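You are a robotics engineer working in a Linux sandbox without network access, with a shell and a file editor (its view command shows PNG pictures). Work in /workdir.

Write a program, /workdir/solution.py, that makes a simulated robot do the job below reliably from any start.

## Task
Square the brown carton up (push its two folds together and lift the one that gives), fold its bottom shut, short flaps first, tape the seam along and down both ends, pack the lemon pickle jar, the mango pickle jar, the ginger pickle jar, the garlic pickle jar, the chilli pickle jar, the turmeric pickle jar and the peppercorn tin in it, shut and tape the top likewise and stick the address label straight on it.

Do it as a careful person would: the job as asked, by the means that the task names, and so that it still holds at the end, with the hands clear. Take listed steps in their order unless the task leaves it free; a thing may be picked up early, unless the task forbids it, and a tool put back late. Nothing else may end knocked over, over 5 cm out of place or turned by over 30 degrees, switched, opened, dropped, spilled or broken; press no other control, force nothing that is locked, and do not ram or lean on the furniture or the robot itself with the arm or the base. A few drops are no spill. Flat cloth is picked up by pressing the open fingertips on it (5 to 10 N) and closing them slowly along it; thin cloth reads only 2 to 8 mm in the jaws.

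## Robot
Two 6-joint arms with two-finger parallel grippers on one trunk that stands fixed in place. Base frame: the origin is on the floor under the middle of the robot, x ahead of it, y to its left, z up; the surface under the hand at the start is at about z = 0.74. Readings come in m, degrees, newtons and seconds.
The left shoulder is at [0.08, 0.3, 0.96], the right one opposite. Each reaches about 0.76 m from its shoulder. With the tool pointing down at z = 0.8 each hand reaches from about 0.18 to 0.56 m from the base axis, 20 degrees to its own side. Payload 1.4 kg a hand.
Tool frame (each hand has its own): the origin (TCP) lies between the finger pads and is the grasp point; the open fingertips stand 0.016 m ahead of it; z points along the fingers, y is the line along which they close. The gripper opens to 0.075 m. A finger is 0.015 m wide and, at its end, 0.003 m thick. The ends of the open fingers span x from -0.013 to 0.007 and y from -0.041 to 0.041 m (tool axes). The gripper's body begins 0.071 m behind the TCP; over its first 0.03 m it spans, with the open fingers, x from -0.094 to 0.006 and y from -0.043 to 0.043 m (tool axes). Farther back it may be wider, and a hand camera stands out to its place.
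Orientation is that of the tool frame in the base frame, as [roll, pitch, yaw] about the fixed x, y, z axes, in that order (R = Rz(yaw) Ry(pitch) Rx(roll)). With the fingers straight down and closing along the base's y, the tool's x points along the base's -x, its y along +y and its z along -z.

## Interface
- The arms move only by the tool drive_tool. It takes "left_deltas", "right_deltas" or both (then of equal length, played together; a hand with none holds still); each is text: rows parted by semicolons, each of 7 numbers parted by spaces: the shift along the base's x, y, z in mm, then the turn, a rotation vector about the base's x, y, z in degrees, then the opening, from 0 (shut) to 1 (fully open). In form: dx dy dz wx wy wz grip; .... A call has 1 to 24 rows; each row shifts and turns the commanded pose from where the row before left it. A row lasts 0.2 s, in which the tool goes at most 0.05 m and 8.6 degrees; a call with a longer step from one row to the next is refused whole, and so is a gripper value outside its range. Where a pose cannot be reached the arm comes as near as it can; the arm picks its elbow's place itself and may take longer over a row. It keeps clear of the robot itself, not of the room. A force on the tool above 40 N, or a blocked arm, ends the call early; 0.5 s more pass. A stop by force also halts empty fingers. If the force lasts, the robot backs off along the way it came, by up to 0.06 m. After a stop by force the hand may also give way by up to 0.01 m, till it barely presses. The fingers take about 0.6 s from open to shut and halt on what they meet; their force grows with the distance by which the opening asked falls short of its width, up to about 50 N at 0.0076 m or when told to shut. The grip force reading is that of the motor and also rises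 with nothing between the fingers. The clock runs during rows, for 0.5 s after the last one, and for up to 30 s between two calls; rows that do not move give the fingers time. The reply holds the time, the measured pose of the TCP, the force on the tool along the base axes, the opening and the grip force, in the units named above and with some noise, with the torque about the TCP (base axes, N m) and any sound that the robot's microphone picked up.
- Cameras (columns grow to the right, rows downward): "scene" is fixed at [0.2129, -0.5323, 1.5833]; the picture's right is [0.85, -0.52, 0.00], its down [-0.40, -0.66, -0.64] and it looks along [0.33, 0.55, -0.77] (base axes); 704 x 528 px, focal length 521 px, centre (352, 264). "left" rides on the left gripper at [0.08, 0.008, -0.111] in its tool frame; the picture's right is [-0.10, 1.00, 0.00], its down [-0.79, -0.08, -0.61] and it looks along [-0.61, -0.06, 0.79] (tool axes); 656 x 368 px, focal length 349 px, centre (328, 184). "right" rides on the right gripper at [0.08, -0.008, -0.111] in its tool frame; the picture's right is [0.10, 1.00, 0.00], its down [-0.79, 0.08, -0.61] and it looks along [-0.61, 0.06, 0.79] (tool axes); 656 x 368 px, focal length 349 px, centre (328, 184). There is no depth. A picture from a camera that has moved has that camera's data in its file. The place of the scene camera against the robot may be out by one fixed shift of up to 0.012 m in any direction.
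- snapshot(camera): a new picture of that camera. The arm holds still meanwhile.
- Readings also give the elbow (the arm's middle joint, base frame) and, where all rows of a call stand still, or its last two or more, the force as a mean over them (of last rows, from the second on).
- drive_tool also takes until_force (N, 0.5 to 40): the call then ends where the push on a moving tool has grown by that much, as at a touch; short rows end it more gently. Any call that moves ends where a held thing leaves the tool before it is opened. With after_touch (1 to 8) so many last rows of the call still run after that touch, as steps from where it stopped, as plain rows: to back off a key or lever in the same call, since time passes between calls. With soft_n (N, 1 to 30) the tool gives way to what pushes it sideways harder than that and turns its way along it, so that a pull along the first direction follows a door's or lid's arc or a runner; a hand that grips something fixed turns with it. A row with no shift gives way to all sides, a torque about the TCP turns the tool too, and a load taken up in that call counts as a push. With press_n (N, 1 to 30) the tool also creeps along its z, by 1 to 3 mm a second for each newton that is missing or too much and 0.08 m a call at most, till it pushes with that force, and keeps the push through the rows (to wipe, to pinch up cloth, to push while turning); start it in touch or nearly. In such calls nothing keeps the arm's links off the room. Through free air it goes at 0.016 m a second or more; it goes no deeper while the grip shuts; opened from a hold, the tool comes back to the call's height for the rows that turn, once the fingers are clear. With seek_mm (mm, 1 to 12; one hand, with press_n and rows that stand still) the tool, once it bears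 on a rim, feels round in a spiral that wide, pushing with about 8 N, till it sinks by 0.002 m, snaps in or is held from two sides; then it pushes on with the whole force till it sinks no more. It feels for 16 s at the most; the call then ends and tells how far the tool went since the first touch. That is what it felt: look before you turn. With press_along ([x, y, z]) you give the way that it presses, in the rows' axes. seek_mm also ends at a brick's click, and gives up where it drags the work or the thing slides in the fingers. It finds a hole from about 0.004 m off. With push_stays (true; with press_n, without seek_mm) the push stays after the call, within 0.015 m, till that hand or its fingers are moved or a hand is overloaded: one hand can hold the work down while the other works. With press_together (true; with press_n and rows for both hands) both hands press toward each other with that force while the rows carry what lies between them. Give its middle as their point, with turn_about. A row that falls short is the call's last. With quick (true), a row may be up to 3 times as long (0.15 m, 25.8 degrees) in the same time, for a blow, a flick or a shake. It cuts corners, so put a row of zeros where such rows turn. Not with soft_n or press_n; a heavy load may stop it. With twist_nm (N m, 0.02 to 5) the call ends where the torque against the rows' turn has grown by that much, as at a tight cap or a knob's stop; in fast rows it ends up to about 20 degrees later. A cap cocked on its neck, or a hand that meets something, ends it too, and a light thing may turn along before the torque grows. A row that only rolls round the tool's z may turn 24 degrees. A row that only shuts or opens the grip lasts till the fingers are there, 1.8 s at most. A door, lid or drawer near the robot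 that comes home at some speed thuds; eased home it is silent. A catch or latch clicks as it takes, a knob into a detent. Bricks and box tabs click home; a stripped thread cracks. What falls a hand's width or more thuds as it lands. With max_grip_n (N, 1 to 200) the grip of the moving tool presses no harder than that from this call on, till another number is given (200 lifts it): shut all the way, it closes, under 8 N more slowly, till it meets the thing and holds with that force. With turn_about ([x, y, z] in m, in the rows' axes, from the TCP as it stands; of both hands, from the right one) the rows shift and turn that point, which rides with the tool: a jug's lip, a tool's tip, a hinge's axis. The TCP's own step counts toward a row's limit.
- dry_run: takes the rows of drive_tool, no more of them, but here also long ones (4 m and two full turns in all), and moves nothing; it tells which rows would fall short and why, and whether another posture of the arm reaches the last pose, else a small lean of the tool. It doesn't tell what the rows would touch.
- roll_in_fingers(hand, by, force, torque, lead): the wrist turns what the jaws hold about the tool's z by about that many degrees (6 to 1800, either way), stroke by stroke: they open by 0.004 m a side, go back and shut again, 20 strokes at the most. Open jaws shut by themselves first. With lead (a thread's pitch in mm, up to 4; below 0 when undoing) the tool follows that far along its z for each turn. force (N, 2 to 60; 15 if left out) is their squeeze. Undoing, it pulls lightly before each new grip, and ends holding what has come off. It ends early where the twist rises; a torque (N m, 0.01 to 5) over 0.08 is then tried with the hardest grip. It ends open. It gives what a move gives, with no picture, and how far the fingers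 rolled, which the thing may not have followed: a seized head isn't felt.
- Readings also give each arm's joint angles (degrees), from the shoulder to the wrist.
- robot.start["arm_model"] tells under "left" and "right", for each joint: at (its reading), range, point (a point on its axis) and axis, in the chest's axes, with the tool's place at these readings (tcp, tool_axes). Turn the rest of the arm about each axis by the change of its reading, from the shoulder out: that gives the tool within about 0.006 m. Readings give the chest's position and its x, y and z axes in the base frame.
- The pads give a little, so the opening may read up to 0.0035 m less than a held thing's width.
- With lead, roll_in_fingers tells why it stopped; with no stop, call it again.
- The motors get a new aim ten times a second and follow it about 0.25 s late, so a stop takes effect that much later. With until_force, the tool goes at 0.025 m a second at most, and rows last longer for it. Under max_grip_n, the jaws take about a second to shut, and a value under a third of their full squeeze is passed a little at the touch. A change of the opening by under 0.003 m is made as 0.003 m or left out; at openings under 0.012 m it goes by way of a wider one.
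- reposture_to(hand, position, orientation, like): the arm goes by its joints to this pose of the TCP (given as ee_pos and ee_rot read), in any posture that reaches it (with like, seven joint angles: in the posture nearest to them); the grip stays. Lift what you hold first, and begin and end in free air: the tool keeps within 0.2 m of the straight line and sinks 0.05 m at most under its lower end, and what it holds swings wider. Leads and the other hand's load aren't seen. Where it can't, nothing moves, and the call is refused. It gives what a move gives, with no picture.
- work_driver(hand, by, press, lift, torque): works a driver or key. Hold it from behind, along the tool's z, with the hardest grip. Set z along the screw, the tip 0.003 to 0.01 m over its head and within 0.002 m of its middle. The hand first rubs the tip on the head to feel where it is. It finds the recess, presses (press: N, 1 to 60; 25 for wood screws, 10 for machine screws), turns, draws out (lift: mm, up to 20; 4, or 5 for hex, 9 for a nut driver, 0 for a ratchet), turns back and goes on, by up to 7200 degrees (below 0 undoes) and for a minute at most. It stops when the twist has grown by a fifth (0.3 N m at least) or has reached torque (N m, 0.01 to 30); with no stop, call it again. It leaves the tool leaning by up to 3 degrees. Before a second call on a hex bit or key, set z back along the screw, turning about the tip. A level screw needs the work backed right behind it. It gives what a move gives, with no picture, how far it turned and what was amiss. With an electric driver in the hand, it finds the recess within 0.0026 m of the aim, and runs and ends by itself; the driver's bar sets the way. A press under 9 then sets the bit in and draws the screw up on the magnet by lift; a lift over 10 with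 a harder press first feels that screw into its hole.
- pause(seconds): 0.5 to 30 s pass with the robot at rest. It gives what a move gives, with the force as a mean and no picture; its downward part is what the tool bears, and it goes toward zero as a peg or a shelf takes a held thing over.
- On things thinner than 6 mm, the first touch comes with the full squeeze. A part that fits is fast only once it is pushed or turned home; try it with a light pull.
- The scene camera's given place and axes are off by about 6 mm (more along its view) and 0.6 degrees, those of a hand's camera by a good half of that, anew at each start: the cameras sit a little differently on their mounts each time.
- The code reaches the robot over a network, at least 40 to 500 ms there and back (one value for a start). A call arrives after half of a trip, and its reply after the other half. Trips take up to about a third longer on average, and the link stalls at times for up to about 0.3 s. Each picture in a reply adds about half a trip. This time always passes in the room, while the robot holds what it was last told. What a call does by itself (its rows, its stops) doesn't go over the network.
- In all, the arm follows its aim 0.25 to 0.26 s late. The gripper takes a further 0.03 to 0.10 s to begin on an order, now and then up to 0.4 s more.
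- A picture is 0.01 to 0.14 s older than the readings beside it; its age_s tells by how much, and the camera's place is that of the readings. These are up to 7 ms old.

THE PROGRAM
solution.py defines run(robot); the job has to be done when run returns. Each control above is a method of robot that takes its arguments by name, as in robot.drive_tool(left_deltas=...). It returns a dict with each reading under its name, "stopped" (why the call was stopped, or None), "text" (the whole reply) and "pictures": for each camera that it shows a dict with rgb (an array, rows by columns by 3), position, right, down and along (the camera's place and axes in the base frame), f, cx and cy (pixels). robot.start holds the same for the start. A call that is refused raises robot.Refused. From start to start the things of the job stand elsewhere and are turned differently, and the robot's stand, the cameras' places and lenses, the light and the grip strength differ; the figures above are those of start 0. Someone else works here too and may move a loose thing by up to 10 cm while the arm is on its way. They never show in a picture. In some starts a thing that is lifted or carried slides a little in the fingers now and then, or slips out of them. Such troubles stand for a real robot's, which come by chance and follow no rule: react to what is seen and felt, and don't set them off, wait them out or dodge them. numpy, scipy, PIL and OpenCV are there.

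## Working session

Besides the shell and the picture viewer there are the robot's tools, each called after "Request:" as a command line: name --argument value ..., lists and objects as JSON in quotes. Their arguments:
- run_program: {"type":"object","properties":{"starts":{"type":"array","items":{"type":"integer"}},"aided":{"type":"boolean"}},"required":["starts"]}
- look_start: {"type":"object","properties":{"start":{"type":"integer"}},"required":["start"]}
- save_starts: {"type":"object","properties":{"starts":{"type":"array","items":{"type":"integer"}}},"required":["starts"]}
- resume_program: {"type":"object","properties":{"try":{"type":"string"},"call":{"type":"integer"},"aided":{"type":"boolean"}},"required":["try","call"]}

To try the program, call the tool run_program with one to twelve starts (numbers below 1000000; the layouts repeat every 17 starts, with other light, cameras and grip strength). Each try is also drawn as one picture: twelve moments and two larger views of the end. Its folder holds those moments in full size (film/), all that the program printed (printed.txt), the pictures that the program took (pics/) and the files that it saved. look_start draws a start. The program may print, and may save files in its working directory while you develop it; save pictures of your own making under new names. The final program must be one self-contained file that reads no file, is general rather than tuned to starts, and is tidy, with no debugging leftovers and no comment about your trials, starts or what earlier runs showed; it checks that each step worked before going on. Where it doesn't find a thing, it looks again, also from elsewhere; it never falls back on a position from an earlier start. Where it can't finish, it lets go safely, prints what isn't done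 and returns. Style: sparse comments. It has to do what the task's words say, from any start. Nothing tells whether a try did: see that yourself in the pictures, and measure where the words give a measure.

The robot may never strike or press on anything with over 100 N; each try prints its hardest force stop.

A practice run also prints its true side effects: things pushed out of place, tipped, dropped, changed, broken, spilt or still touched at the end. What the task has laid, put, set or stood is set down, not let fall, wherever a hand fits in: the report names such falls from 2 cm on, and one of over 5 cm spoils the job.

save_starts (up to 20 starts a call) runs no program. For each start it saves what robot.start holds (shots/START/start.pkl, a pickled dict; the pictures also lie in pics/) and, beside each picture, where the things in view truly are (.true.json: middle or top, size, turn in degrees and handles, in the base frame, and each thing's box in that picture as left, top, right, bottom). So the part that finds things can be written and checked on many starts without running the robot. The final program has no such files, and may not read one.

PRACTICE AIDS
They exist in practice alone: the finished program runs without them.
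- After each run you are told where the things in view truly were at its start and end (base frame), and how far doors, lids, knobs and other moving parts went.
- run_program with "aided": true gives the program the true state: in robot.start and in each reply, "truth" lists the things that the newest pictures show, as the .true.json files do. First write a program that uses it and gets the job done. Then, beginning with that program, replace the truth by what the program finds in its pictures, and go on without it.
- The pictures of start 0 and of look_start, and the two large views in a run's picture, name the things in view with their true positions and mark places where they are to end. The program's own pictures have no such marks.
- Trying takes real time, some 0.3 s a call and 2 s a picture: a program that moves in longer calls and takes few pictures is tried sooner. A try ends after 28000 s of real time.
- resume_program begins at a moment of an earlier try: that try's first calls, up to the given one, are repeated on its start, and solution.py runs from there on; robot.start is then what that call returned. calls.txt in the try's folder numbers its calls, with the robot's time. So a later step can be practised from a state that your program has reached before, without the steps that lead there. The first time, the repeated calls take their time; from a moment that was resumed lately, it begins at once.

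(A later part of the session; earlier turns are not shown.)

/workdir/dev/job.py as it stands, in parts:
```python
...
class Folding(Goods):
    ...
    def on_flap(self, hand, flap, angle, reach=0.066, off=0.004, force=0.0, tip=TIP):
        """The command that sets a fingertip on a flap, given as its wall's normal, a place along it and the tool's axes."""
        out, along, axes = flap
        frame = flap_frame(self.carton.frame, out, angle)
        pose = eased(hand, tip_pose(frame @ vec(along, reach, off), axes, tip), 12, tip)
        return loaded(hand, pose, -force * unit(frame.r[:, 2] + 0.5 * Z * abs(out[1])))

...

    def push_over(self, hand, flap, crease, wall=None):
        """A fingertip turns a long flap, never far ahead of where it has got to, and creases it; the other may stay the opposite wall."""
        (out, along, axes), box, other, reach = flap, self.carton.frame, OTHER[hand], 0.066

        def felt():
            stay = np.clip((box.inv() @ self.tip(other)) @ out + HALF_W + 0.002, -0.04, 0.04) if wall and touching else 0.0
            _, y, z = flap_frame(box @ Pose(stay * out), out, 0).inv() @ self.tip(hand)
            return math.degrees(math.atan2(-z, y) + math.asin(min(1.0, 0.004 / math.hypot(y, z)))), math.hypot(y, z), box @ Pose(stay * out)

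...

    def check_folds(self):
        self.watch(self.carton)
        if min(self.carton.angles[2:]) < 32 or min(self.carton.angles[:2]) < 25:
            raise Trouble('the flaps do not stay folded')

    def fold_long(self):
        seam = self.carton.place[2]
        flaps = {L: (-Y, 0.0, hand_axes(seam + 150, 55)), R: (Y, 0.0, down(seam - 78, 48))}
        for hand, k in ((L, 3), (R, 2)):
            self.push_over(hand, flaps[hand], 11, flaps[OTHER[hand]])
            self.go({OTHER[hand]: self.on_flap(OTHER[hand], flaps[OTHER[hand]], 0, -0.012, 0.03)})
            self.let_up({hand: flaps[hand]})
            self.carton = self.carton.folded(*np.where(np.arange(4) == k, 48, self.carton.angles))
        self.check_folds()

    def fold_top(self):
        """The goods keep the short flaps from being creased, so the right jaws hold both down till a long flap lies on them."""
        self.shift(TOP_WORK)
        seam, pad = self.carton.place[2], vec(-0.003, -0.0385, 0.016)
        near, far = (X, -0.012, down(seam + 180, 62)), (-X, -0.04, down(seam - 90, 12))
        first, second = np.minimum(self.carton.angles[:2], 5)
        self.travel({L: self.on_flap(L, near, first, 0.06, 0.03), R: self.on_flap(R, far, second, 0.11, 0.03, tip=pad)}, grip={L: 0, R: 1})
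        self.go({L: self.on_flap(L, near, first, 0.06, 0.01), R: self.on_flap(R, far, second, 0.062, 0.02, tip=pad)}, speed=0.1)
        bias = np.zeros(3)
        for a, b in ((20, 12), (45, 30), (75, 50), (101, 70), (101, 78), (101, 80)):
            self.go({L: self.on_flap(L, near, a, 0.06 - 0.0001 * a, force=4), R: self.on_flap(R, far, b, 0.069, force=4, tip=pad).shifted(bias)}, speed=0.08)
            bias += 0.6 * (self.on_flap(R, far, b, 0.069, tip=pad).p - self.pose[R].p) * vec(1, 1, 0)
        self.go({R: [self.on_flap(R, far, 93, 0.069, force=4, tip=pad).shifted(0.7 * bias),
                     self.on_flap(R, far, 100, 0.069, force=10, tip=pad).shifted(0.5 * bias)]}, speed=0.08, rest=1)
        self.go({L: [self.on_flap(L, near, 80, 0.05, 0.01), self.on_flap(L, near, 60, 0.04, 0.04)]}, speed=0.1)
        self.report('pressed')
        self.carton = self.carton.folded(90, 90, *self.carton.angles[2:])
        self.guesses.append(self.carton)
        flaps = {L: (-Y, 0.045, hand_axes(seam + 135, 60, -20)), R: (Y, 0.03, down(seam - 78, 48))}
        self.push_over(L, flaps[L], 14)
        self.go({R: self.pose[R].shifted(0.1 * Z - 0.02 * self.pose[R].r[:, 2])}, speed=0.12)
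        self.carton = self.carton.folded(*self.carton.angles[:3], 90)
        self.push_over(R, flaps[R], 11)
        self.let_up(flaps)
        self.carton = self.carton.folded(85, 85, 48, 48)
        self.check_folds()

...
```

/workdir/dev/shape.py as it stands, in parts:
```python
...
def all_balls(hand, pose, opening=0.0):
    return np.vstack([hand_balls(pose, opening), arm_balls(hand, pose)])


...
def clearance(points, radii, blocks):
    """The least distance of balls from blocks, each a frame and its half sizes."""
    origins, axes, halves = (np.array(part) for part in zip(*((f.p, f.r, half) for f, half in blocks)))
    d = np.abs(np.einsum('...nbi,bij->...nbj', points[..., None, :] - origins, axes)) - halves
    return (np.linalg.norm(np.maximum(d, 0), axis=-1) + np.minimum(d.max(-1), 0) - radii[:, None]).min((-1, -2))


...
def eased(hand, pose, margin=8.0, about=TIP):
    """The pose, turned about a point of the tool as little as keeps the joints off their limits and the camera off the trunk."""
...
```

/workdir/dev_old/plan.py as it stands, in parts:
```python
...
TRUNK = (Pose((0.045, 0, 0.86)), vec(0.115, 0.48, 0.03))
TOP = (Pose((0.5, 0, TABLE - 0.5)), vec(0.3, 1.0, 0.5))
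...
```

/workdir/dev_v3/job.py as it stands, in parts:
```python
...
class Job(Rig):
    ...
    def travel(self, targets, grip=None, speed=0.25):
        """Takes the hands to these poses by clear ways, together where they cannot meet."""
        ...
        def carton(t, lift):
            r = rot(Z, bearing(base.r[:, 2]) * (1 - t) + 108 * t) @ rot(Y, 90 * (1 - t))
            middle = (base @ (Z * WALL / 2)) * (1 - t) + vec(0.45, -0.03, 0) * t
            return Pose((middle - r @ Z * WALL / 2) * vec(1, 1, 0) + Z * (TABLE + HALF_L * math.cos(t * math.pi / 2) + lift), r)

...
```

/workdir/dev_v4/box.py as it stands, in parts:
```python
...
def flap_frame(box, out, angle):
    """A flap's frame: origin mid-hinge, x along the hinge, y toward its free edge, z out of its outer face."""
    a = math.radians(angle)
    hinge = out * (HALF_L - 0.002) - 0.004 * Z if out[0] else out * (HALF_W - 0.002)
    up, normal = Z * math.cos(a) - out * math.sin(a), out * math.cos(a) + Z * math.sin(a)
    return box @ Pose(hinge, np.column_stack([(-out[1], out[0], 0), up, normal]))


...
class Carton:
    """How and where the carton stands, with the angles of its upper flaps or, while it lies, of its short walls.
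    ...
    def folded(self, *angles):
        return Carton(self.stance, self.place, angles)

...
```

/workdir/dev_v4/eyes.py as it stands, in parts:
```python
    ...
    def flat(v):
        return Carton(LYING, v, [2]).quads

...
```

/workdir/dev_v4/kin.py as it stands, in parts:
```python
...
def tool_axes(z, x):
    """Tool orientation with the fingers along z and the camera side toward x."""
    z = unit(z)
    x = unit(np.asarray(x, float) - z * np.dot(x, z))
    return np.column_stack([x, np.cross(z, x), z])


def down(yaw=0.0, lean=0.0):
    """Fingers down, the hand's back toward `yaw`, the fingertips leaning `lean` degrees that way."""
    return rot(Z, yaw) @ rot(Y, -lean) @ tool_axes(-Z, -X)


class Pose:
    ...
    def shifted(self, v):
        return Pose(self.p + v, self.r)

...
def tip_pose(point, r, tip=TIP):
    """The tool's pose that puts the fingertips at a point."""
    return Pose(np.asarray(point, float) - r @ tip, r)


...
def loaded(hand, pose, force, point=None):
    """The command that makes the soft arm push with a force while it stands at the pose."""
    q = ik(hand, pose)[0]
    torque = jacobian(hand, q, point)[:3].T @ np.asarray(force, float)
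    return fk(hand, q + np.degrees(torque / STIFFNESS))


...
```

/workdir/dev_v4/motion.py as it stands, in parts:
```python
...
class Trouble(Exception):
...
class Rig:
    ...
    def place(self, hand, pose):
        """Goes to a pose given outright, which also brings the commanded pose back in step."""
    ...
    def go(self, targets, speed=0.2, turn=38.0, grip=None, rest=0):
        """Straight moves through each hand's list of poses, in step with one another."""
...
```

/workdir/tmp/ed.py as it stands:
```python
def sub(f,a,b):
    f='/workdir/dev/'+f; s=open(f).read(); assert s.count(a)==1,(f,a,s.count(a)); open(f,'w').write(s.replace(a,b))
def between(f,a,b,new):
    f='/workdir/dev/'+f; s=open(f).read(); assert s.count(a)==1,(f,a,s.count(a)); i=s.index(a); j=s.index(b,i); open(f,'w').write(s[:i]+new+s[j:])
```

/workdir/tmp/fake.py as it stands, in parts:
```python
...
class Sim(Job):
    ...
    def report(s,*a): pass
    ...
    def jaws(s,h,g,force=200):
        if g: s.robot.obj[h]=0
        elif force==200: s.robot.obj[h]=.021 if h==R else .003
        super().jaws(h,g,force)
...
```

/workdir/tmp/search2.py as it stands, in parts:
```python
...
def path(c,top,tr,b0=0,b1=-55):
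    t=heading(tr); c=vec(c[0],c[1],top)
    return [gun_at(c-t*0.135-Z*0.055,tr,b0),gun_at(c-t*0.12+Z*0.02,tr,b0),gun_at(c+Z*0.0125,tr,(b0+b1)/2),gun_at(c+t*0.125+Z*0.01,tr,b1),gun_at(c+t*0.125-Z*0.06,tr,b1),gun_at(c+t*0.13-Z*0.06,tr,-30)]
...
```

```bash
cd /workdir; cat runs/090_start16/moves.txt | cut -c1-260; ls runs/090_start16 runs/090_start16/pics | head -60; cat tmp/w.py
```

```text
#131 l tip[525, 7, 987] miss[1, 0, -5] F[-6, 1, -1] w0 r tip[365, -113, 907] miss[1, -2, 2] F[1, -1, 2] w0 | moved [0, -1] 0 [91. 92. -1. -1.] tilt 90
#133 l tip[515, 3, 974] miss[-9, -12, 6] F[7, 0, 0] w0 r tip[380, -104, 907] miss[5, 2, 5] F[-6, -3, 0] w0 | moved [6, 3] 1 [91. 92.  2.  2.] tilt 90
#135 l tip[503, -13, 987] miss[-32, -22, 3] F[12, 1, 1] w0 r tip[380, -104, 908] miss[20, 11, 24] F[-6, -5, -2] w0 | moved [6, 0] 0 [91. 92.  8. 12.] tilt 84
#137 l tip[499, -20, 982] miss[-54, -27, -12] F[12, 5, 4] w0 r tip[380, -104, 908] miss[25, 14, 30] F[-7, -5, -3] w0 | moved [6, -2] -1 [91. 92.  8. 19.] tilt 85
#139 l tip[491, -26, 976] miss[-57, -25, -16] F[11, 4, 4] w0 r tip[379, -104, 908] miss[26, 15, 31] F[-7, -5, -2] w0 | moved [6, -2] -1 [91. 92.  8. 33.] tilt 85
#141 l tip[469, -46, 966] miss[-43, -7, -21] F[2, 2, 3] w0 r tip[385, -101, 913] miss[20, 12, 25] F[-4, -2, -1] w0 | moved [16, 6] -1 [91. 92.  1. 37.] tilt 90
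#143 l tip[437, -39, 908] miss[2, 2, -1] F[4, -2, 2] w0 r tip[394, -96, 922] miss[1, 1, 3] F[1, -1, 1] w0 | moved [24, 17] -5 [96. 92.  1. 27.] tilt 90
#145 l tip[442, -23, 865] miss[2, 6, -6] F[0, -1, 3] w0 r tip[381, -103, 908] miss[1, 0, 1] F[2, 1, 0] w0 | moved [27, 26] -7 [123.  91.   1.  nan] tilt 90
#147 r tip[359, -120, 905] miss[0, -1, 0] F[3, 2, 0] w0 | moved [27, 26] -7 [123.  91.   1.  nan] tilt 90
#149 l tip[503, -12, 1005] miss[0, 2, 2] F[-6, 2, -2] w0 | moved [31, 31] -9 [91. 91.  1. 23.] tilt 90
#151 r tip[363, -117, 981] miss[2, 1, 1] F[1, -1, -2] w0 l tip[530, -3, 936] miss[-5, 9, -27] F[0, 0, 7] w0 | moved [94, 65] -17 [91. 91.  1. 45.] tilt 99
#153 r tip[376, -108, 983] miss[3, 2, 2] F[-4, -2, -3] w0 l tip[516, -9, 931] miss[-10, 1, -22] F[0, 1, 6] w0 | moved [87, 62] -17 [91. 91.  1. 49.] tilt 97
#155 r tip[403, -88, 1002] miss[1, 0, 0] F[-1, 0, 1] w0 l tip[485, -29, 933] miss[-13, -3, -22] F[-2, 2, 2] w0 | moved [71, 46] -19 [91. 91.  1. 49.] tilt 90
#157 r tip[393, -95, 951] miss[1, 0, -1] F[1, -1, 3] w0 l tip[490, -27, 932] miss[-2, 6, -22] F[-4, 2, 3] w0 | moved [73, 47] -19 [91. 91.  1. 48.] tilt 90
#159 r tip[397, -92, 867] miss[1, 3, 2] F[0, 0, 1] w0 l tip[515, -21, 937] miss[-7, 15, -28] F[-5, 0, 4] w0 | moved [83, 50] -18 [91. 91.  1. 41.] tilt 92
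#161 l tip[544, -3, 938] miss[-13, 15, -33] F[-7, 0, 4] w0 | moved [105, 65] -19 [91. 91.  1. 44.] tilt 100
#163 r tip[388, -98, 1005] miss[0, -1, 2] F[0, 0, -2] w0 | moved [106, 65] -18 [91. 91.  1. 44.] tilt 100
#165 l tip[263, 297, 1091] miss[-1, 1, -1] F[0, 2, -1] w0 r tip[412, -393, 1091] miss[-2, 2, -1] F[-2, 2, -2] w0
runs/090_start16:
calls.txt
film
film.png
fits.pkl
log.pkl
moves.txt
notes.txt
pics
printed.txt
solution.py
state_5.pkl

runs/090_start16/pics:
157_scene.json
157_scene.png
159_scene.json
159_scene.png
161_scene.json
161_scene.png
163_scene.json
163_scene.png
165_scene.json
165_scene.png
167_scene.json
167_scene.png
169_scene.json
169_scene.png
171_scene.json
171_scene.png
173_scene.json
173_scene.png
175_scene.json
175_scene.png
177_scene.json
177_scene.png
179_scene.json
179_scene.png
181_scene.json
181_scene.png
183_scene.json
183_scene.png
185_scene.json
185_scene.png
187_scene.json
187_scene.png
189_scene.json
189_scene.png
191_scene.json
191_scene.png
193_scene.json
193_scene.png
194_left.json
194_left.png
195_right.json
195_right.png
196_scene.json
196_scene.png
197_left.json
197_left.png
import sys,glob,time,json,pickle,os,re
sys.path.insert(0,'/workdir/dev');sys.path.insert(0,'/workdir/tmp')
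from devtools import *
from PIL import Image,ImageDraw
from mont import mont
def log(run):
    out=[];f=open('/workdir/runs/%s/log.pkl'%run,'rb')
    while True:
        try: out.append(pickle.load(f))
        except EOFError: return out
def shot(path):
    path=path.replace('.png','');j=json.load(open(path+'.json'));j['rgb']=np.array(Image.open(path+'.png').convert('RGB'));return j
class Run:
    def __init__(s,run,state=None):
        s.run=run; s.log=log(run); st=sorted(glob.glob('/workdir/runs/%s/state_*.pkl'%run),key=os.path.getmtime)
        n,s.d,s.err=pickle.load(open(st[-1],'rb')); s.err={h:np.r_[e,0][:10] for h,e in s.err.items()}; ERROR.update(s.err)
        fs=sorted((f for f in glob.glob('/workdir/runs/%s/pics/*.png'%run) if '/000_' not in f),key=lambda f:int(f.split('/')[-1].split('_')[0])); s.snaps={}; last=None
        ns=[e for e in s.log if e[1]=='snapshot']; fs=fs[len(fs)-len(ns):] if len(fs)>len(ns) else fs; k=0
        for n,name,a,r in s.log:
            if 'clock' in r: last=r
            if name=='snapshot': s.snaps[n]=(fs[k],a['camera'],last,r); k+=1
    def view(s,n):
        ERROR.update(s.err); f,h,last,r=s.snaps[n]; p=shot(f); Q={x:joints_from_reading(x,last[x+'_joint angles']) for x in (L,R)}
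        c=View(h,p,Q.get(h),Q.get(h)); c.truth={t['name']:t for t in r.get('truth',[])}; c.rgb=p['rgb']; c.n=n; c.last=last
        if h!='scene': c.hide_fingers(last[h+'_width'])
        c.correct(ERROR.get(h),s.d['lenses'][h]); c.balance(s.d['casts'][h])
        for x in (L,R):
            if x!=h: c.hide(all_balls(x,fk(x,Q[x]),last[x+'_width']))
        return c
    def show(s,ns,cols=2,scale=0.7): mont([s.snaps[n][0] for n in ns],'/workdir/tmp/m.png',cols,scale)
if __name__=='__main__':
    r=Run(sorted(os.path.basename(d) for d in glob.glob('/workdir/runs/%s'%sys.argv[1]))[-1]); ks=sorted(r.snaps)
    ns=[min(ks,key=lambda k:abs(k-int(a))) for a in sys.argv[4:]]; print(ns); r.show(ns,int(sys.argv[2]),float(sys.argv[3]))
```

```bash
cd /workdir/tmp; python w.py 090_start16 3 0.7 134 140 142 144 146 150 152 156 160
```

```text
[134, 140, 142, 144, 146, 150, 152, 156, 160]
```

View /workdir/tmp/m.png

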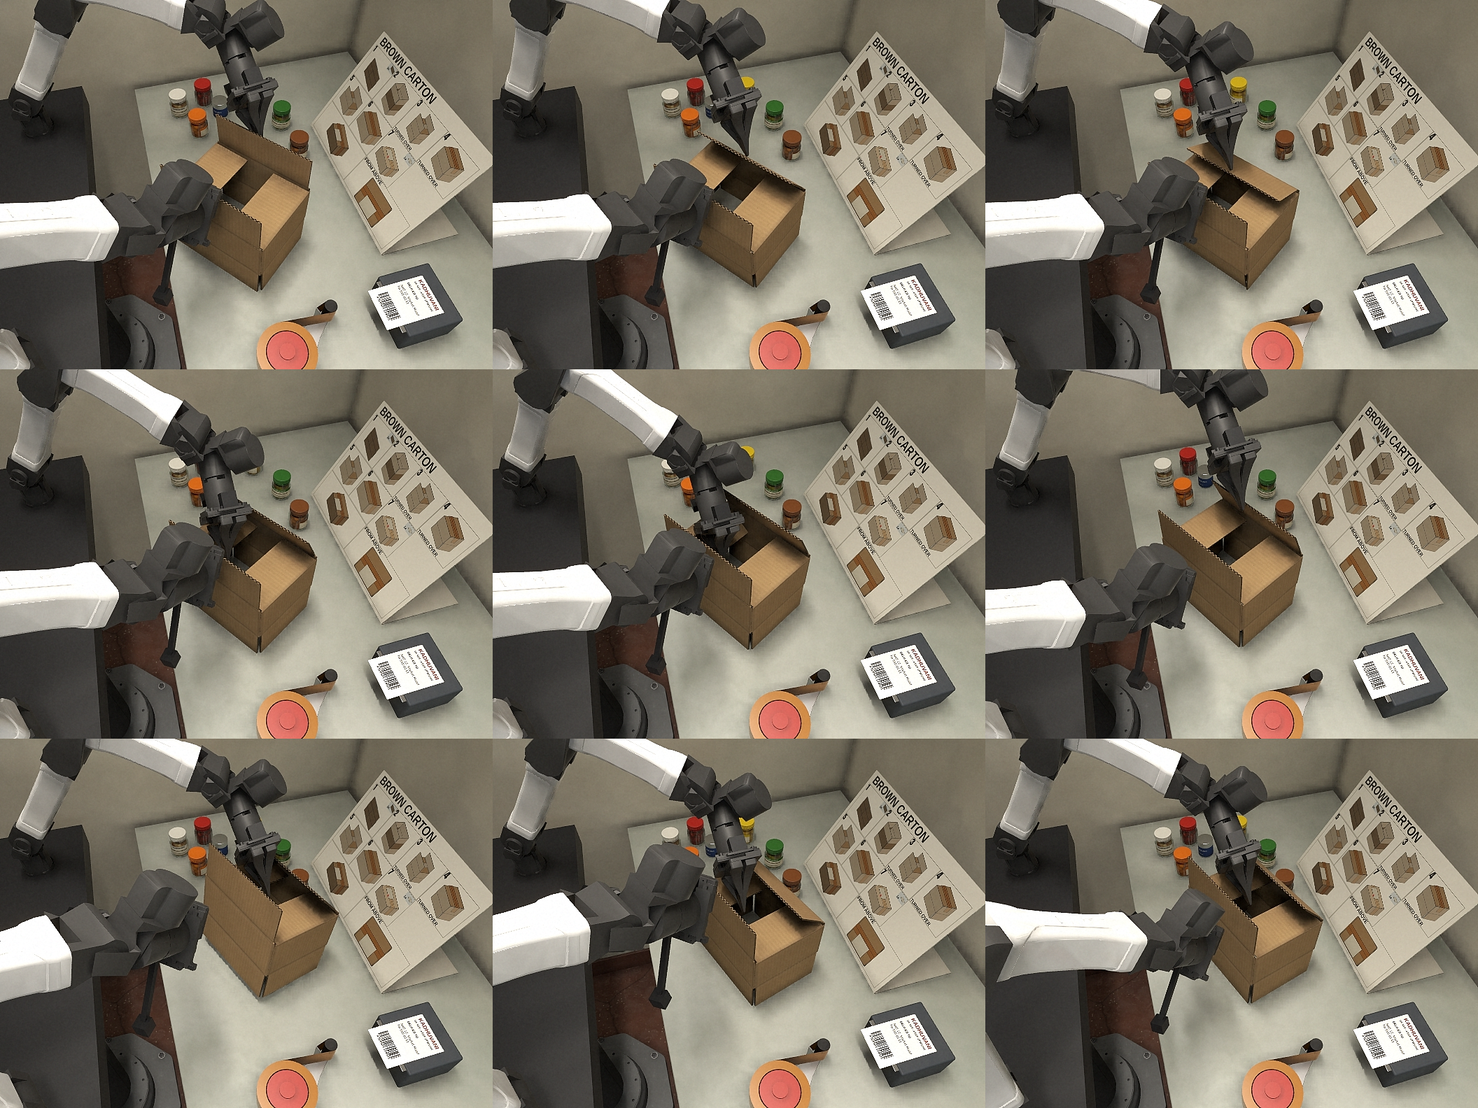

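```bash
cd /workdir/tmp; cat > pb.py <<'E'
import sys; sys.path.insert(0,'/workdir/dev')
from job import *
np.set_printoptions(precision=0, suppress=True, linewidth=200)
def pinch(box,out,angle,skew,x=0.075,reach=0.045):
    f=flap_frame(box,out,angle); e=f.r.T@box.r[:,0]
    s=math.radians(skew); z=-math.cos(s)*Y-math.sin(s)*e
    return f@tip_pose(x*e+reach*Y,tool_axes(z,e))
for stance,place in((BOTTOM_UP,BOTTOM_WORK),(UPRIGHT,TOP_WORK)):
  for skew in(45,55,65,75,85):
    for out,other in((-Y,(0,None)),(Y,(None,45))):
        res=[]
        for a in(0,35,60,70):
            ang=[90,90]+[a if o is None else o for o in other]; c=Carton(stance,place,ang)
            p=pinch(c.frame,out,a,skew); q,m=ik(L,p); b=all_balls(L,p,0.004)
            k=5 if out[1]>0 else 7
            bl=[x for i,x in enumerate(c.blocks) if i not in(k,)]
            res.append('m%3.0f c%3.0f t%3.0f'%(m,1e3*clearance(b[:,:3],b[:,3],bl),1e3*clearance(b[:-8,:3],b[:-8,3],[TRUNK,TOP])))
        print(stance[:3],skew,out[1],' | '.join(res),q)
E
python pb.py; cat fake.py | head -60
```

```text
bot 45 -1.0 m 62 c 39 t102 | m 56 c 31 t104 | m 44 c-14 t102 | m 40 c-16 t 99 [-54.  20. 135. -46.  42.  62.]
bot 45 1.0 m 64 c 39 t104 | m 47 c 28 t102 | m 25 c -9 t 97 | m 17 c-13 t 94 [-20.  29. 111.  -4. -71. -31.]
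bot 55 -1.0 m 63 c 38 t103 | m 46 c 30 t104 | m 35 c -8 t103 | m 30 c -8 t 98 [-50.  19. 142. -58.  30.  67.]
bot 55 1.0 m 51 c 38 t103 | m 49 c 30 t104 | m 30 c -6 t100 | m 24 c -9 t 96 [-20.  26. 125. -35. -64. -49.]
bot 65 -1.0 m 53 c 37 t104 | m 38 c 29 t104 | m 29 c 13 t102 | m 19 c  9 t 96 [-46.  19. 148. -69.  16.  69.]
bot 65 1.0 m 40 c 37 t 90 | m 41 c 29 t 97 | m 38 c  2 t100 | m 32 c  1 t 97 [-21.  25. 136. -56. -55. -60.]
bot 75 -1.0 m 43 c 36 t103 | m 31 c 28 t104 | m 20 c 15 t101 | m 10 c  7 t 99 [-40.  22. 152. -78.   1.  71.]
bot 75 1.0 m 30 c 36 t 84 | m 31 c 28 t 83 | m 26 c 14 t 83 | m 17 c  7 t 82 [-24.  25. 143. -71. -43. -66.]
bot 85 -1.0 m 31 c 35 t102 | m 22 c 28 t102 | m  8 c 13 t 99 | m  1 c  5 t 96 [-34.  26. 153. -87. -14.  71.]
bot 85 1.0 m 22 c 35 t 87 | m 21 c 28 t 75 | m  9 c 13 t 70 | m  4 c  5 t 69 [-27.  27. 149. -84. -30. -69.]
upr 45 -1.0 m 58 c 39 t101 | m 54 c 31 t 99 | m 34 c-14 t 75 | m 27 c-16 t 56 [-61.  41. 122. -42.  61.  48.]
upr 45 1.0 m 62 c 39 t 58 | m 52 c 28 t 82 | m 41 c -9 t 92 | m 34 c-13 t 86 [-26.  40. 127. -53. -54. -56.]
upr 55 -1.0 m 46 c 38 t102 | m 43 c 30 t100 | m 38 c -8 t 63 | m 25 c -8 t 47 [-59.  41. 131. -63.  52.  58.]
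upr 55 1.0 m 50 c 38 t 52 | m 41 c 30 t 70 | m 31 c -6 t 79 | m 18 c -9 t 81 [-28.  41. 135. -70. -43. -63.]
upr 65 -1.0 m 36 c 37 t101 | m 34 c 29 t 97 | m 18 c 13 t 55 | m  8 c  9 t 43 [-57.  43. 138. -80.  41.  64.]
upr 65 1.0 m 40 c 37 t 53 | m 33 c 29 t 61 | m 14 c  2 t 66 | m  4 c  1 t 67 [-31.  43. 141. -84. -31. -67.]
upr 75 -1.0 m 28 c 36 t 76 | m 18 c 28 t 76 | m  2 c 15 t 53 | m -6 c  7 t 46 [-53.  46. 143. -94.  28.  68.]
upr 75 1.0 m 31 c 36 t 58 | m 17 c 28 t 57 | m -0 c 14 t 56 | m -8 c  7 t 56 [-36.  46. 145. -96. -17. -69.]
upr 85 -1.0 m  4 c 35 t 51 | m -3 c 28 t 56 | m-13 c 13 t 58 | m-17 c  5 t 54 [ -49.   51.  146. -105.   14.   70.]
upr 85 1.0 m  7 c 35 t 36 | m -2 c 28 t 56 | m-13 c 13 t 51 | m-18 c  5 t 50 [ -42.   51.  147. -106.   -2.  -70.]
import sys,pickle,time,traceback; sys.path.insert(0,'/workdir/dev')
from job import *
from layouts import layout
np.set_printoptions(precision=3,suppress=True,linewidth=170)
GUN={0:(.34,-.387),1:(.29,-.437),2:(.34,-.487),5:(.34,-.387),6:(.34,-.387),11:(.34,-.437),13:(.39,-.337),14:(.34,-.387),16:(.39,-.387),4:(.39,-.437),7:(.29,-.437),12:(.39,-.437),10:(.39,-.437),15:(.39,-.337),3:(.34,-.337)}
class Fake:
    class Refused(Exception): pass
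    def __init__(s,start):
        st=pickle.load(open('/workdir/shots/%d/start.pkl'%start,'rb')); s.clock=0; s.low=99
        s.p={h:Pose(st[h+'_ee_pos'],Rotation.from_euler('xyz',st[h+'_ee_rot'],degrees=True).as_matrix()) for h in (L,R)}; s.w={L:.075,R:.075}; s.obj={L:0,R:0}; s.start=s.reply()
    def reply(s):
        d={'clock':s.clock,'stopped':None,'text':''}
        for h in (L,R):
            d[h+'_ee_pos']=s.p[h].p; d[h+'_ee_rot']=Rotation.from_matrix(s.p[h].r).as_euler('xyz',degrees=True); d[h+'_joint angles']=reading_from_joints(h,ik(h,s.p[h])[0]); d[h+'_width']=max(s.w[h],s.obj[h])
        return d
    def drive_tool(s,**a):
        rows={h:[np.array(r.split(),float) for r in a[h+'_deltas'].split(';')] for h in (L,R) if h+'_deltas' in a}
        for i in range(len(next(iter(rows.values())))):
            for h in rows:
                r=rows[h][i]; s.p[h]=Pose(s.p[h].p+r[:3]/1000,rexp(np.radians(r[3:6]))@s.p[h].r); s.w[h]=r[6]*.075; s.low=min(s.low,ik(h,s.p[h])[1])
            s.clock+=.2
        s.clock+=.8
        return s.reply()
    def reposture_to(s,**a): return s.reply()
import job; job.lid_near=lambda v,n,t:t; _loaded=job.loaded
class Sim(Job):
    def __init__(s,start):
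        super().__init__(Fake(start)); s.T=layout(start); s.n=start; s.moves=[]
    def survey(s):
        for pair in zip(SURVEY[L][::-1], SURVEY[R]):
            s.travel({h: Pose(point, hand_axes(*axes)) for h, (point, axes) in zip((L, R), pair)}, grip={L: 0, R: 0}, rest=1)
        T=s.T; c=T.get('brown carton') or {'centre':[.43,-.02],'yaw':-85}
        s.carton=Carton(LYING,(*c['centre'][:2],c['yaw']+180),[2]); s.guesses=[s.carton]
        s.jars={n:vec(*T[n]['centre'][:2],TOPS[n]) for n in GOODS}; l=T['address label']
        s.label=level(*l['centre'][:2],LABEL_Z,l['yaw']+90); s.gun=level(*GUN.get(s.n,(.34,-.387)),.769,0); s.fence()
    def look(s,name): return None
    def note_lids(s,view,lost=None): return dict(s.jars)
    def find_gun(s,views,guess=None): pass
    def find_label(s,views): pass
    def fit_carton(s,views,guesses): s.guesses=[s.carton]; return True
    def report(s,*a): pass
    def take(s,hand,name,lean):
        s.robot.obj[hand]=.045; s.moves.append('%s%s%d'%(hand[0].upper()*(hand==R),name[:2],lean)); return super().take(hand,name,lean)
    def jaws(s,h,g,force=200):
        if g: s.robot.obj[h]=0
        elif force==200: s.robot.obj[h]=.021 if h==R else .003
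        super().jaws(h,g,force)
    def square(s):
        job.loaded=lambda h,p,f,point=None: (_loaded(h,p,f), p)[1]
        d=np.linalg.norm
        class N:
            def __getattr__(s_,k): return getattr(np,k)
        try:
            s.sq=True; super().square()
        finally: job.loaded=_loaded; s.sq=False
    sq=False
    def tip(s,h): return super().tip(h)-(0.006*s.carton.frame.r[:,0] if s.sq else 0)
    def stand_up(s): s.robot.obj[L]=.003; super().stand_up()
    def roll_tape(s): super().roll_tape(); s.heard='snap'
def go(n):
```

```bash
cd /workdir; cp -r dev dev_v5; cd tmp; cat ed.py; cat > e1.py <<'E'
from ed import *
between('job.py','    def push_over(self','    def check_folds(self','''    def bend(self, out, meanwhile=None):
        """The left hand pinches a long flap at its near end and rolls it inward; the right fingertips then press its crease flat."""
        box, k = self.carton.frame, 2 if out[1] > 0 else 3
        along = -out[1] * X
        pinch, press = tip_pose(0.072 * along + 0.045 * Y, tool_axes(-0.45 * Y - 0.89 * along, along)), (out, -0.025 * along[0], down(self.carton.place[2] - 78, 20))

        def held(angle, back=0.0, force=0.0):
            return loaded(L, eased(L, flap_frame(box, out, angle) @ pinch @ Pose(-back * Z), 6), -force * Z, box @ vec(0.06, 0, 0))

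        start = self.carton.angles[k]
        if start < 35:
            self.travel({L: held(start, 0.065)}, grip={L: 0.7})
            self.go({L: held(start)}, speed=0.1, rest=1)
            self.jaws(L, 0)
            self.report('flap', self.width[L])
            if self.width[L] < 0.0015:
                raise Trouble('the flap is not in the jaws')
            self.go({L: [held(angle, force=6) for angle in np.linspace(start, 36, 4)]}, turn=25)
            self.go({L: [held(angle, force=5) for angle in np.linspace(48, 72, 3)]}, turn=25, rest=1)
        self.carton = self.carton.folded(*np.where(np.arange(4) == k, 68, self.carton.angles))
        self.go({R: self.on_flap(R, press, 68, 0.062, 0.1).shifted(0.05 * Z)}, grip={R: 0})
        self.go({R: [self.on_flap(R, press, 68, 0.062, 0.02), self.on_flap(R, press, 70, 0.062, force=4)]}, speed=0.08)
        self.go({L: held(68)}, grip={L: 0.15})
        self.go({L: held(68, 0.08)}, speed=0.1)
        self.go({R: [self.on_flap(R, press, 78, 0.06, force=8), self.on_flap(R, press, 92, 0.058, force=11)]}, speed=0.06, rest=4)
        self.go({R: [self.on_flap(R, press, 58, 0.062, force=1), self.on_flap(R, press, 40, off=0.01), self.on_flap(R, press, 40, 0.08, 0.06)]}, speed=0.1)
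        self.carton = self.carton.folded(*np.where(np.arange(4) == k, 46, self.carton.angles))

''')
between('job.py','    def fold_long(self','    def fold_top(self','''    def fold_long(self):
        for out in (-Y, Y):
            self.bend(out)
        self.check_folds()

''')
sub('job.py',"self.go({R: self.on_flap(R, press, 68, 0.062, 0.1).shifted(0.05 * Z)}, grip={R: 0})","self.travel({R: self.on_flap(R, press, 68, 0.062, 0.06)}, grip={R: 0})")
E
python e1.py; grep -n "def bend" -A3 ../dev/job.py
```

```text
def sub(f,a,b):
    f='/workdir/dev/'+f; s=open(f).read(); assert s.count(a)==1,(f,a,s.count(a)); open(f,'w').write(s.replace(a,b))
def between(f,a,b,new):
    f='/workdir/dev/'+f; s=open(f).read(); assert s.count(a)==1,(f,a,s.count(a)); i=s.index(a); j=s.index(b,i); open(f,'w').write(s[:i]+new+s[j:])
285:    def bend(self, out, meanwhile=None):
286-        """The left hand pinches a long flap at its near end and rolls it inward; the right fingertips then press its crease flat."""
287-        box, k = self.carton.frame, 2 if out[1] > 0 else 3
288-        along = -out[1] * X
```

Request:
resume_program --try "087_start16" --call 130 --aided true

```text
start 16: the program ran to its end; ended at 293 s after 94 calls; force stops 0; side effects: pc carton back bottom is still touched; pc gun is still touched; picture: runs/091_start16/film.png
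truly, at the start (base frame, m): brown carton middle [0.485, 0.03, 0.742], turned -90.0 degrees; lemon pickle jar middle [0.614, 0.384, 0.775], turned -97.0 degrees; brown carton inside top [0.443, 0.03, 0.823], turned -90.0 degrees; mango pickle jar middle [0.659, 0.267, 0.775], turned -32.0 degrees; ginger pickle jar middle [0.664, 0.148, 0.775], turned 95.0 degrees; garlic pickle jar middle [0.4, 0.392, 0.775], turned -12.0 degrees; chilli pickle jar middle [0.47, 0.221, 0.775], turned 180.0 degrees; turmeric pickle jar middle [0.373, 0.186, 0.775], turned 87.0 degrees; peppercorn tin middle [0.652, -0.042, 0.766], turned -121.0 degrees; address label middle [0.7, -0.31, 0.815], turned -90.0 degrees; brown carton front bottom flap middle [0.396, 0.03, 0.742], turned to 0.0 degrees (shut 90.0, open 0.0); brown carton back bottom flap middle [0.396, -0.13, 0.751], turned to 0.0 degrees (shut 90.0, open 0.0); brown carton left bottom flap middle [0.4, 0.06, 0.748], turned to 0.0 degrees (shut 90.0, open 0.0); brown carton right bottom flap middle [0.4, -0.16, 0.745], turned to -0.0 degrees (shut 90.0, open 0.0); brown carton back wall middle [0.485, -0.13, 0.751], turned to 178.0 degrees (shut 90.0, open 0.0); brown carton left wall middle [0.485, 0.06, 0.748], turned to 2.0 degrees (shut 90.0, open 0.0)
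truly, at the end (base frame, m): brown carton middle [0.389, -0.078, 0.869], turned -55.0 degrees; lemon pickle jar middle [0.614, 0.384, 0.775], turned -97.0 degrees; brown carton inside top [0.455, -0.031, 0.911], turned -55.0 degrees; mango pickle jar middle [0.659, 0.267, 0.775], turned -32.0 degrees; ginger pickle jar middle [0.664, 0.148, 0.775], turned 95.0 degrees; garlic pickle jar middle [0.4, 0.392, 0.775], turned -12.0 degrees; chilli pickle jar middle [0.475, 0.418, 0.775], turned 176.0 degrees; peppercorn tin middle [0.509, 0.355, 0.766], turned -67.0 degrees; address label middle [0.7, -0.31, 0.815], turned -90.0 degrees; brown carton left bottom flap middle [0.414, 0.031, 0.912], turned to 90.9 degrees (shut 90.0, open 0.0); brown carton back bottom flap middle [0.485, -0.002, 0.917], turned to 90.3 degrees (shut 90.0, open 0.0); red tape gun middle [0.401, 0.033, 1.071], turned -55.0 degrees; brown carton back wall middle [0.519, 0.022, 0.869], turned to 87.8 degrees (shut 90.0, open 0.0); brown carton left wall middle [0.389, 0.064, 0.869], turned to 92.2 degrees (shut 90.0, open 0.0); brown carton front bottom flap middle [0.422, -0.054, 0.917], turned to 90.3 degrees (shut 90.0, open 0.0); brown carton right bottom flap middle [0.493, -0.087, 0.912], turned to 91.1 degrees (shut 90.0, open 0.0)
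truly, parts that move: brown carton front bottom flap turns from 90 (shut) to 0 (open) degrees: 0 at the start, -0.8 to 90.3 on the way, 90.3 at the end; brown carton back bottom flap turns from 90 (shut) to 0 (open) degrees: 0 at the start, -1.5 to 90.4 on the way, 90.3 at the end; brown carton left bottom flap turns from 90 (shut) to 0 (open) degrees: 0 at the start, 0 to 91.8 on the way, 90.9 at the end; brown carton right bottom flap turns from 90 (shut) to 0 (open) degrees: -0 at the start, -0 to 91.7 on the way, 91.1 at the end; brown carton back wall turns from 90 (shut) to 0 (open) degrees: 178 at the start, 87.7 to 178 on the way, 87.8 at the end; brown carton left wall turns from 90 (shut) to 0 (open) degrees: 2 at the start, 2 to 92.3 on the way, 92.2 at the end; brown carton right wall turns from 90 (shut) to 0 (open) degrees: 90.4 at the start, 90.1 to 92.3 on the way, 92.2 at the end; brown carton left top flap turns from 90 (shut) to 0 (open) degrees: 0.6 at the start, 0.5 to 0.6 on the way, 0.5 at the end
ABORTED
```

```bash
cd /workdir; cat runs/091_start16/notes.txt | cut -c1-200; head -24 runs/091_start16/moves.txt | cut -c1-200; cd tmp;  python w.py 091_start16 3 0.6 134 138 140 144 150 158 164 170 174
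```

```text
== 5 fold the long bottom flaps: call 130 t 178
#136 flap 0.0026
#158 flap 0.0024
#179 carton bottom up [452, -28] [126.  90.  90.  48.  50.] share 0.95 ERR [2, 3] -0.0 true [91. 91. 48. nan]
== 6 tape the bottom: call 179 t 230
#183 gun [417, -453] 58 share 0.89 ERR [-1, 0] 1.2
#187 handle 0.0218
#192 gun up  moved [-2, -3] [nan 91. 48. 49.]
#196 hold [0.406 0.023 0.921] moved [4, 4] [91. 91. 90. 90.]
#197 roll [-170, -40] [-160, 15, -53]
#198 roll [-160, -50] [-154, 6, -60]
#199 roll [-150, -50] [-145, 4, -54]
#200 roll [-140, -50] [-135, 2, -52]
#201 roll [-130, -50] [-125, 3, -52]
#202 roll [-120, -50] [-115, 0, -51]
#203 roll [-110, -50] [-115, -1, -51]
#204 roll [-100, -50] [-114, -3, -51]
#205 roll [-114, -35] [-109, -7, -27]
#206 roll [-109, -15] [-110, -4, -16]
#207 roll [-109, -7] [-111, -2, -7]
#208 roll [-109, 1] [-111, -1, 0]
#209 roll [-109, 9] [-106, -1, 11]
#210 roll [-109, 17] [-81, 7, 17]
#211 roll [-81, 10] [-78, -5, 15]
#212 roll [-50, 11] [-61, -8, 12]
#214 view  moved [4, 2] [91. 91. 90. 90.]
#218 roll [-10, 11] [-15, 0, 9]
#219 roll [30, 11] [22, 3, 8]
  [220] {'right hand out of reach, approached as far as the arm can': 'row 4 (row 4: the arm would meet the other arm; short by 0.01 m and 1.0 degrees)'}
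  [221] {'right hand out of reach, approached as far as the arm can': 'row 1 (row 1: the arm would meet the other arm; short by 0.03 m and 2.0 degrees)'}
!! #221 a hand falls short of its aim [573, 538, 511]
#131 l tip[428, 96, 991] miss[1, 1, 0] F[-3, 0, 0] w53 | moved [0, 1] 0 [91. nan -1. -1.] tilt 90
#133 l tip[464, 52, 959] miss[0, -2, 2] F[-3, 2, -1] w53 | moved [1, -1] 0 [91. 92. -1. -1.] tilt 90
#135 l tip[465, 51, 960] miss[-1, -1, 2] F[-2, 1, -1] w3 | moved [-2, -2] 1 [91. 92. -1. -2.] tilt 90
#137 l tip[445, 37, 949] miss[-17, 10, -38] F[0, 1, 9] w3 | moved [-1, 0] 1 [91. 92. -1. 37.] tilt 90
#139 l tip[431, 28, 929] miss[-9, 4, -30] F[2, 0, 6] w3 | moved [-4, 0] 1 [91. nan -1. 73.] tilt 90
#141 r tip[491, -46, 995] miss[3, -2, 1] F[-8, -6, -5] w0 | moved [-4, 0] 1 [91. 92. -1. 73.] tilt 90
#143 r tip[477, -62, 943] miss[-8, -5, -17] F[-3, -1, 5] w0 | moved [-3, -1] 1 [91. 92. -1. 74.] tilt 90
#145 l tip[428, 28, 929] miss[2, -4, 5] F[-1, 0, -2] w12 | moved [-4, -1] 1 [91. 92. -1. 74.] tilt 90
#147 l tip[361, 61, 947] miss[-1, 0, 1] F[3, -1, -2] w12 | moved [-5, -1] 2 [91. 92. -1. 74.] tilt 90
#149 r tip[478, -60, 921] miss[-18, -12, -42] F[1, 1, 17] w0 | moved [0, 3] 2 [92. 92. -1. 90.] tilt 90
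#151 r tip[518, -33, 1014] miss[0, 2, 3] F[-5, -2, -4] w0 | moved [-4, 0] 2 [91. 92. -1. 49.] tilt 90
#153 l tip[303, -1, 989] miss[1, 1, 3] F[-3, 2, -1] w53 | moved [-4, 0] 2 [91. 92. -1. 49.] tilt 90
#155 l tip[338, -46, 959] miss[2, 0, 3] F[-1, 2, -2] w53 | moved [-4, 0] 2 [91. 92. -1. 49.] tilt 90
#157 l tip[338, -46, 959] miss[2, 1, 3] F[-2, 2, 0] w2 | moved [-1, 1] 1 [91. 92. -0. 49.] tilt 90
#159 l tip[356, -32, 949] miss[-8, 14, -33] F[-1, 0, 6] w3 | moved [0, 1] 1 [91. 92. 37. 49.] tilt 90
#161 l tip[375, -20, 931] miss[-7, 5, -23] F[0, -1, 6] w3 | moved [8, 7] 1 [91. 91. 70. 83.] tilt 90
#163 r tip[429, -101, 991] miss[-2, 0, 5] F[6, 4, 4] w0 | moved [8, 7] 1 [91. 91. 70. 83.] tilt 90
#165 r tip[441, -91, 939] miss[1, 3, -9] F[-4, -3, 4] w0 | moved [8, 7] 1 [91. 91. 71. 84.] tilt 90
#167 l tip[375, -19, 935] miss[-2, 0, -1] F[2, 1, -1] w12 | moved [9, 7] 1 [91. 91. 70. 81.] tilt 90
#169 l tip[356, 54, 945] miss[0, 3, 2] F[1, -2, -3] w12 | moved [8, 27] -2 [91. 91. 66. 49.] tilt 90
#171 r tip[441, -74, 923] miss[-15, -24, -40] F[0, 2, 16] w0 | moved [7, 27] -2 [91. 91. 90. 49.] tilt 90
#173 r tip[401, -114, 1016] miss[2, -5, 1] F[0, 1, -1] w0 | moved [5, 25] -2 [91. 91. 48. 49.] tilt 90
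#175 l tip[262, 294, 1090] miss[1, 4, 0] F[0, 2, 0] w0 r tip[409, -392, 1089] miss[1, 0, 1] F[1, 0, 1] w0 | moved [5, 23] -2 [91. 91. 48. nan] tilt 90
#181 r tip[444, -408, 820] miss[0, -1, 0] F[2, 0, 1] w75
[134, 138, 140, 144, 150, 158, 164, 170, 174]
```

View /workdir/tmp/m.png

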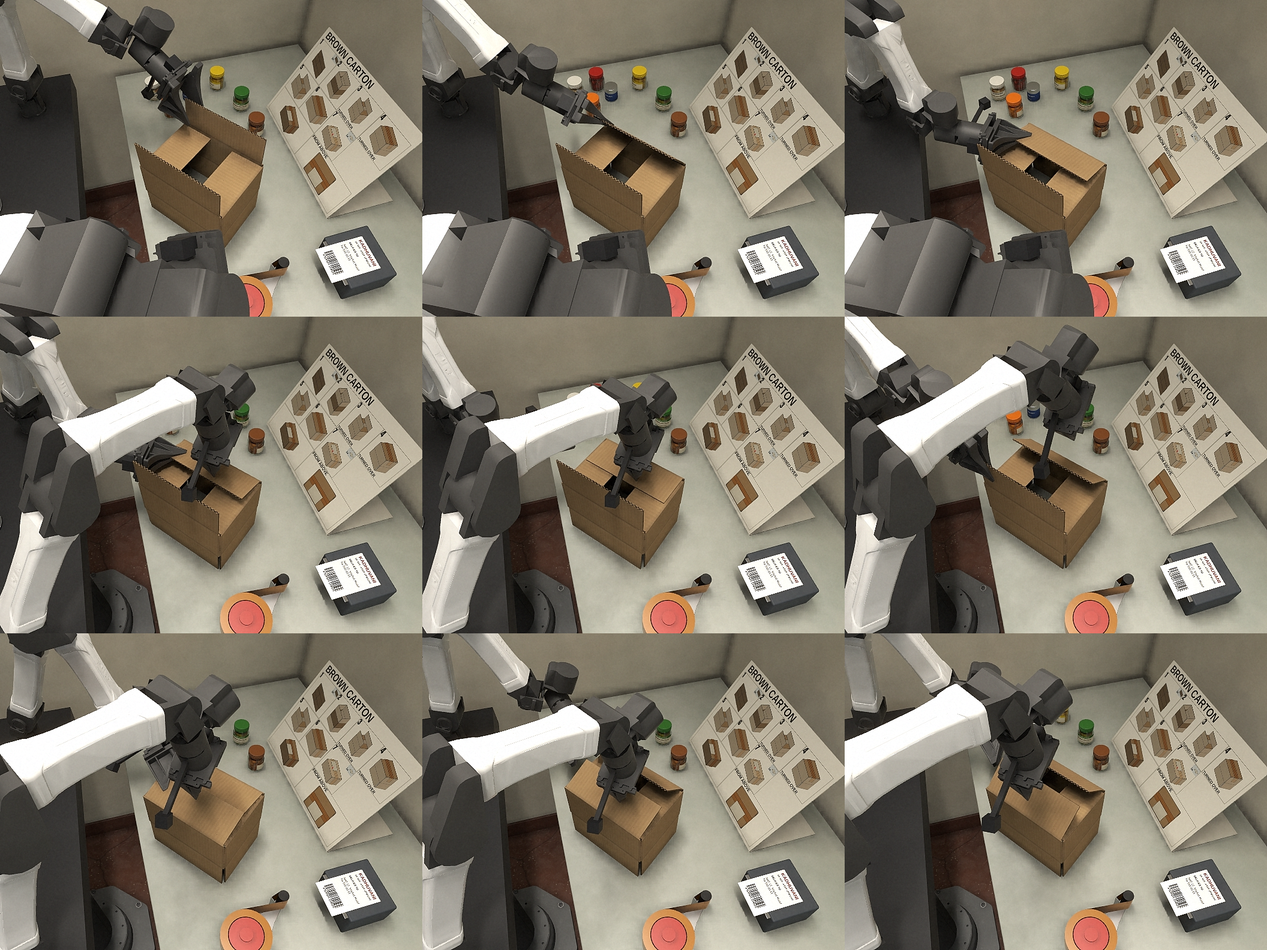

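```bash
cd /workdir; cat dev/gun.py; tail -12 runs/091_start16/moves.txt | cut -c1-200; cd tmp;  python w.py 091_start16 3 0.7 191 192 213 214 222 224
```

```text
from box import *

# The tape gun's frame lies in the middle of its handle, x toward the roller, z along the reel's axle.
ROLLER, REEL, REEL_R = vec(0.237, -0.046, 0), vec(0.128, 0.025, 0.027), 0.0375
REEL_RIM = np.array([REEL + REEL_R * heading(a) for a in range(0, 360, 20)])
GUN_BALLS = np.array([(x, 0, 0, 0.022) for x in (-0.05, -0.015, 0.015, 0.05)] + [(*(REEL + 0.028 * heading(a))[:2], 0, 0.032) for a in range(0, 360, 60)]
                     + [(0.2, -0.015, 0, 0.03), (0.234, -0.033, 0.014, 0.016), (0.234, -0.033, -0.014, 0.016)])


def handle_grip(along, slant, camera, deep):
    return Pose((along, 0, -deep), tool_axes(rot(Y, -slant) @ -Z, camera))


# The tool in the gun's frame: to turn the gun on the table, to take it for taping, and as it then sits.
TURN_GRIP, TAPE_GRIP, HOLD = handle_grip(0.015, 0, -X, 0.008), handle_grip(0.05, 20, X, 0.008), handle_grip(0.05, 20, X, 0.003)


def gun_by_reel(x, y, yaw):
    return level(x, y, TABLE + 0.029, yaw) @ Pose(-REEL * vec(1, 1, 0))


def gun_solids(gun):
    """The red parts of the gun."""
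    return [gun @ corners((-0.06, 0.065), (-0.011, 0.011), (-0.017, 0.017)), gun @ REEL_RIM]


def gun_block(gun):
    return gun @ Pose((0.095, 0.01, 0)), vec(0.16, 0.07, 0.03)


def gun_at(point, travel, tilt):
    """The upright gun with its roller at a point, tilted forward along its travel."""
    r = rot(Z, travel) @ rot(Y, -tilt) @ np.column_stack([-Z, -X, Y])
    return Pose(point - r @ ROLLER, r)


def gun_command(gun, force=(0, 0, 0)):
    """The right tool's command that carries the gun at this pose, its roller pushing with the force."""
    q = ik(R, gun @ HOLD)[0]
    torque = jacobian(R, q, gun @ vec(0.115, 0.015, 0))[:3].T @ vec(0, 0, 4.0) + jacobian(R, q, gun @ ROLLER)[:3].T @ np.asarray(force, float)
    return fk(R, q + np.degrees(torque / STIFFNESS))
#207 r tip[568, -150, 1091] miss[-17, 31, 32] F[3, -4, -7] w22
#208 r tip[567, -150, 1099] miss[-12, 24, 34] F[1, -1, -7] w22
#209 r tip[566, -149, 1108] miss[-11, 23, 33] F[3, -2, -5] w22
#210 r tip[556, -139, 1110] miss[-2, 13, 38] F[-1, 0, -7] w22
#211 r tip[545, -117, 1115] miss[4, -1, -2] F[1, 0, 0] w22
#212 r tip[513, -71, 1119] miss[-5, 3, -9] F[4, 0, 3] w22
#215 l tip[405, 21, 945] miss[0, 2, 5] F[0, 0, -3] w45
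#216 l tip[463, 52, 948] miss[1, 2, 3] F[-9, 0, -2] w0
#217 l tip[459, 51, 924] miss[-6, 36, -82] F[-5, -1, 19] w0
#218 r tip[461, -6, 1114] miss[-2, 3, -6] F[2, 1, 2] w22
#219 r tip[416, 55, 1102] miss[-3, 7, -2] F[-2, -6, -2] w22
#221 r tip[401, 76, 1096] miss[0, 0, 0] F[-2, -3, -2] w22
[191, 192, 213, 214, 222, 224]
```

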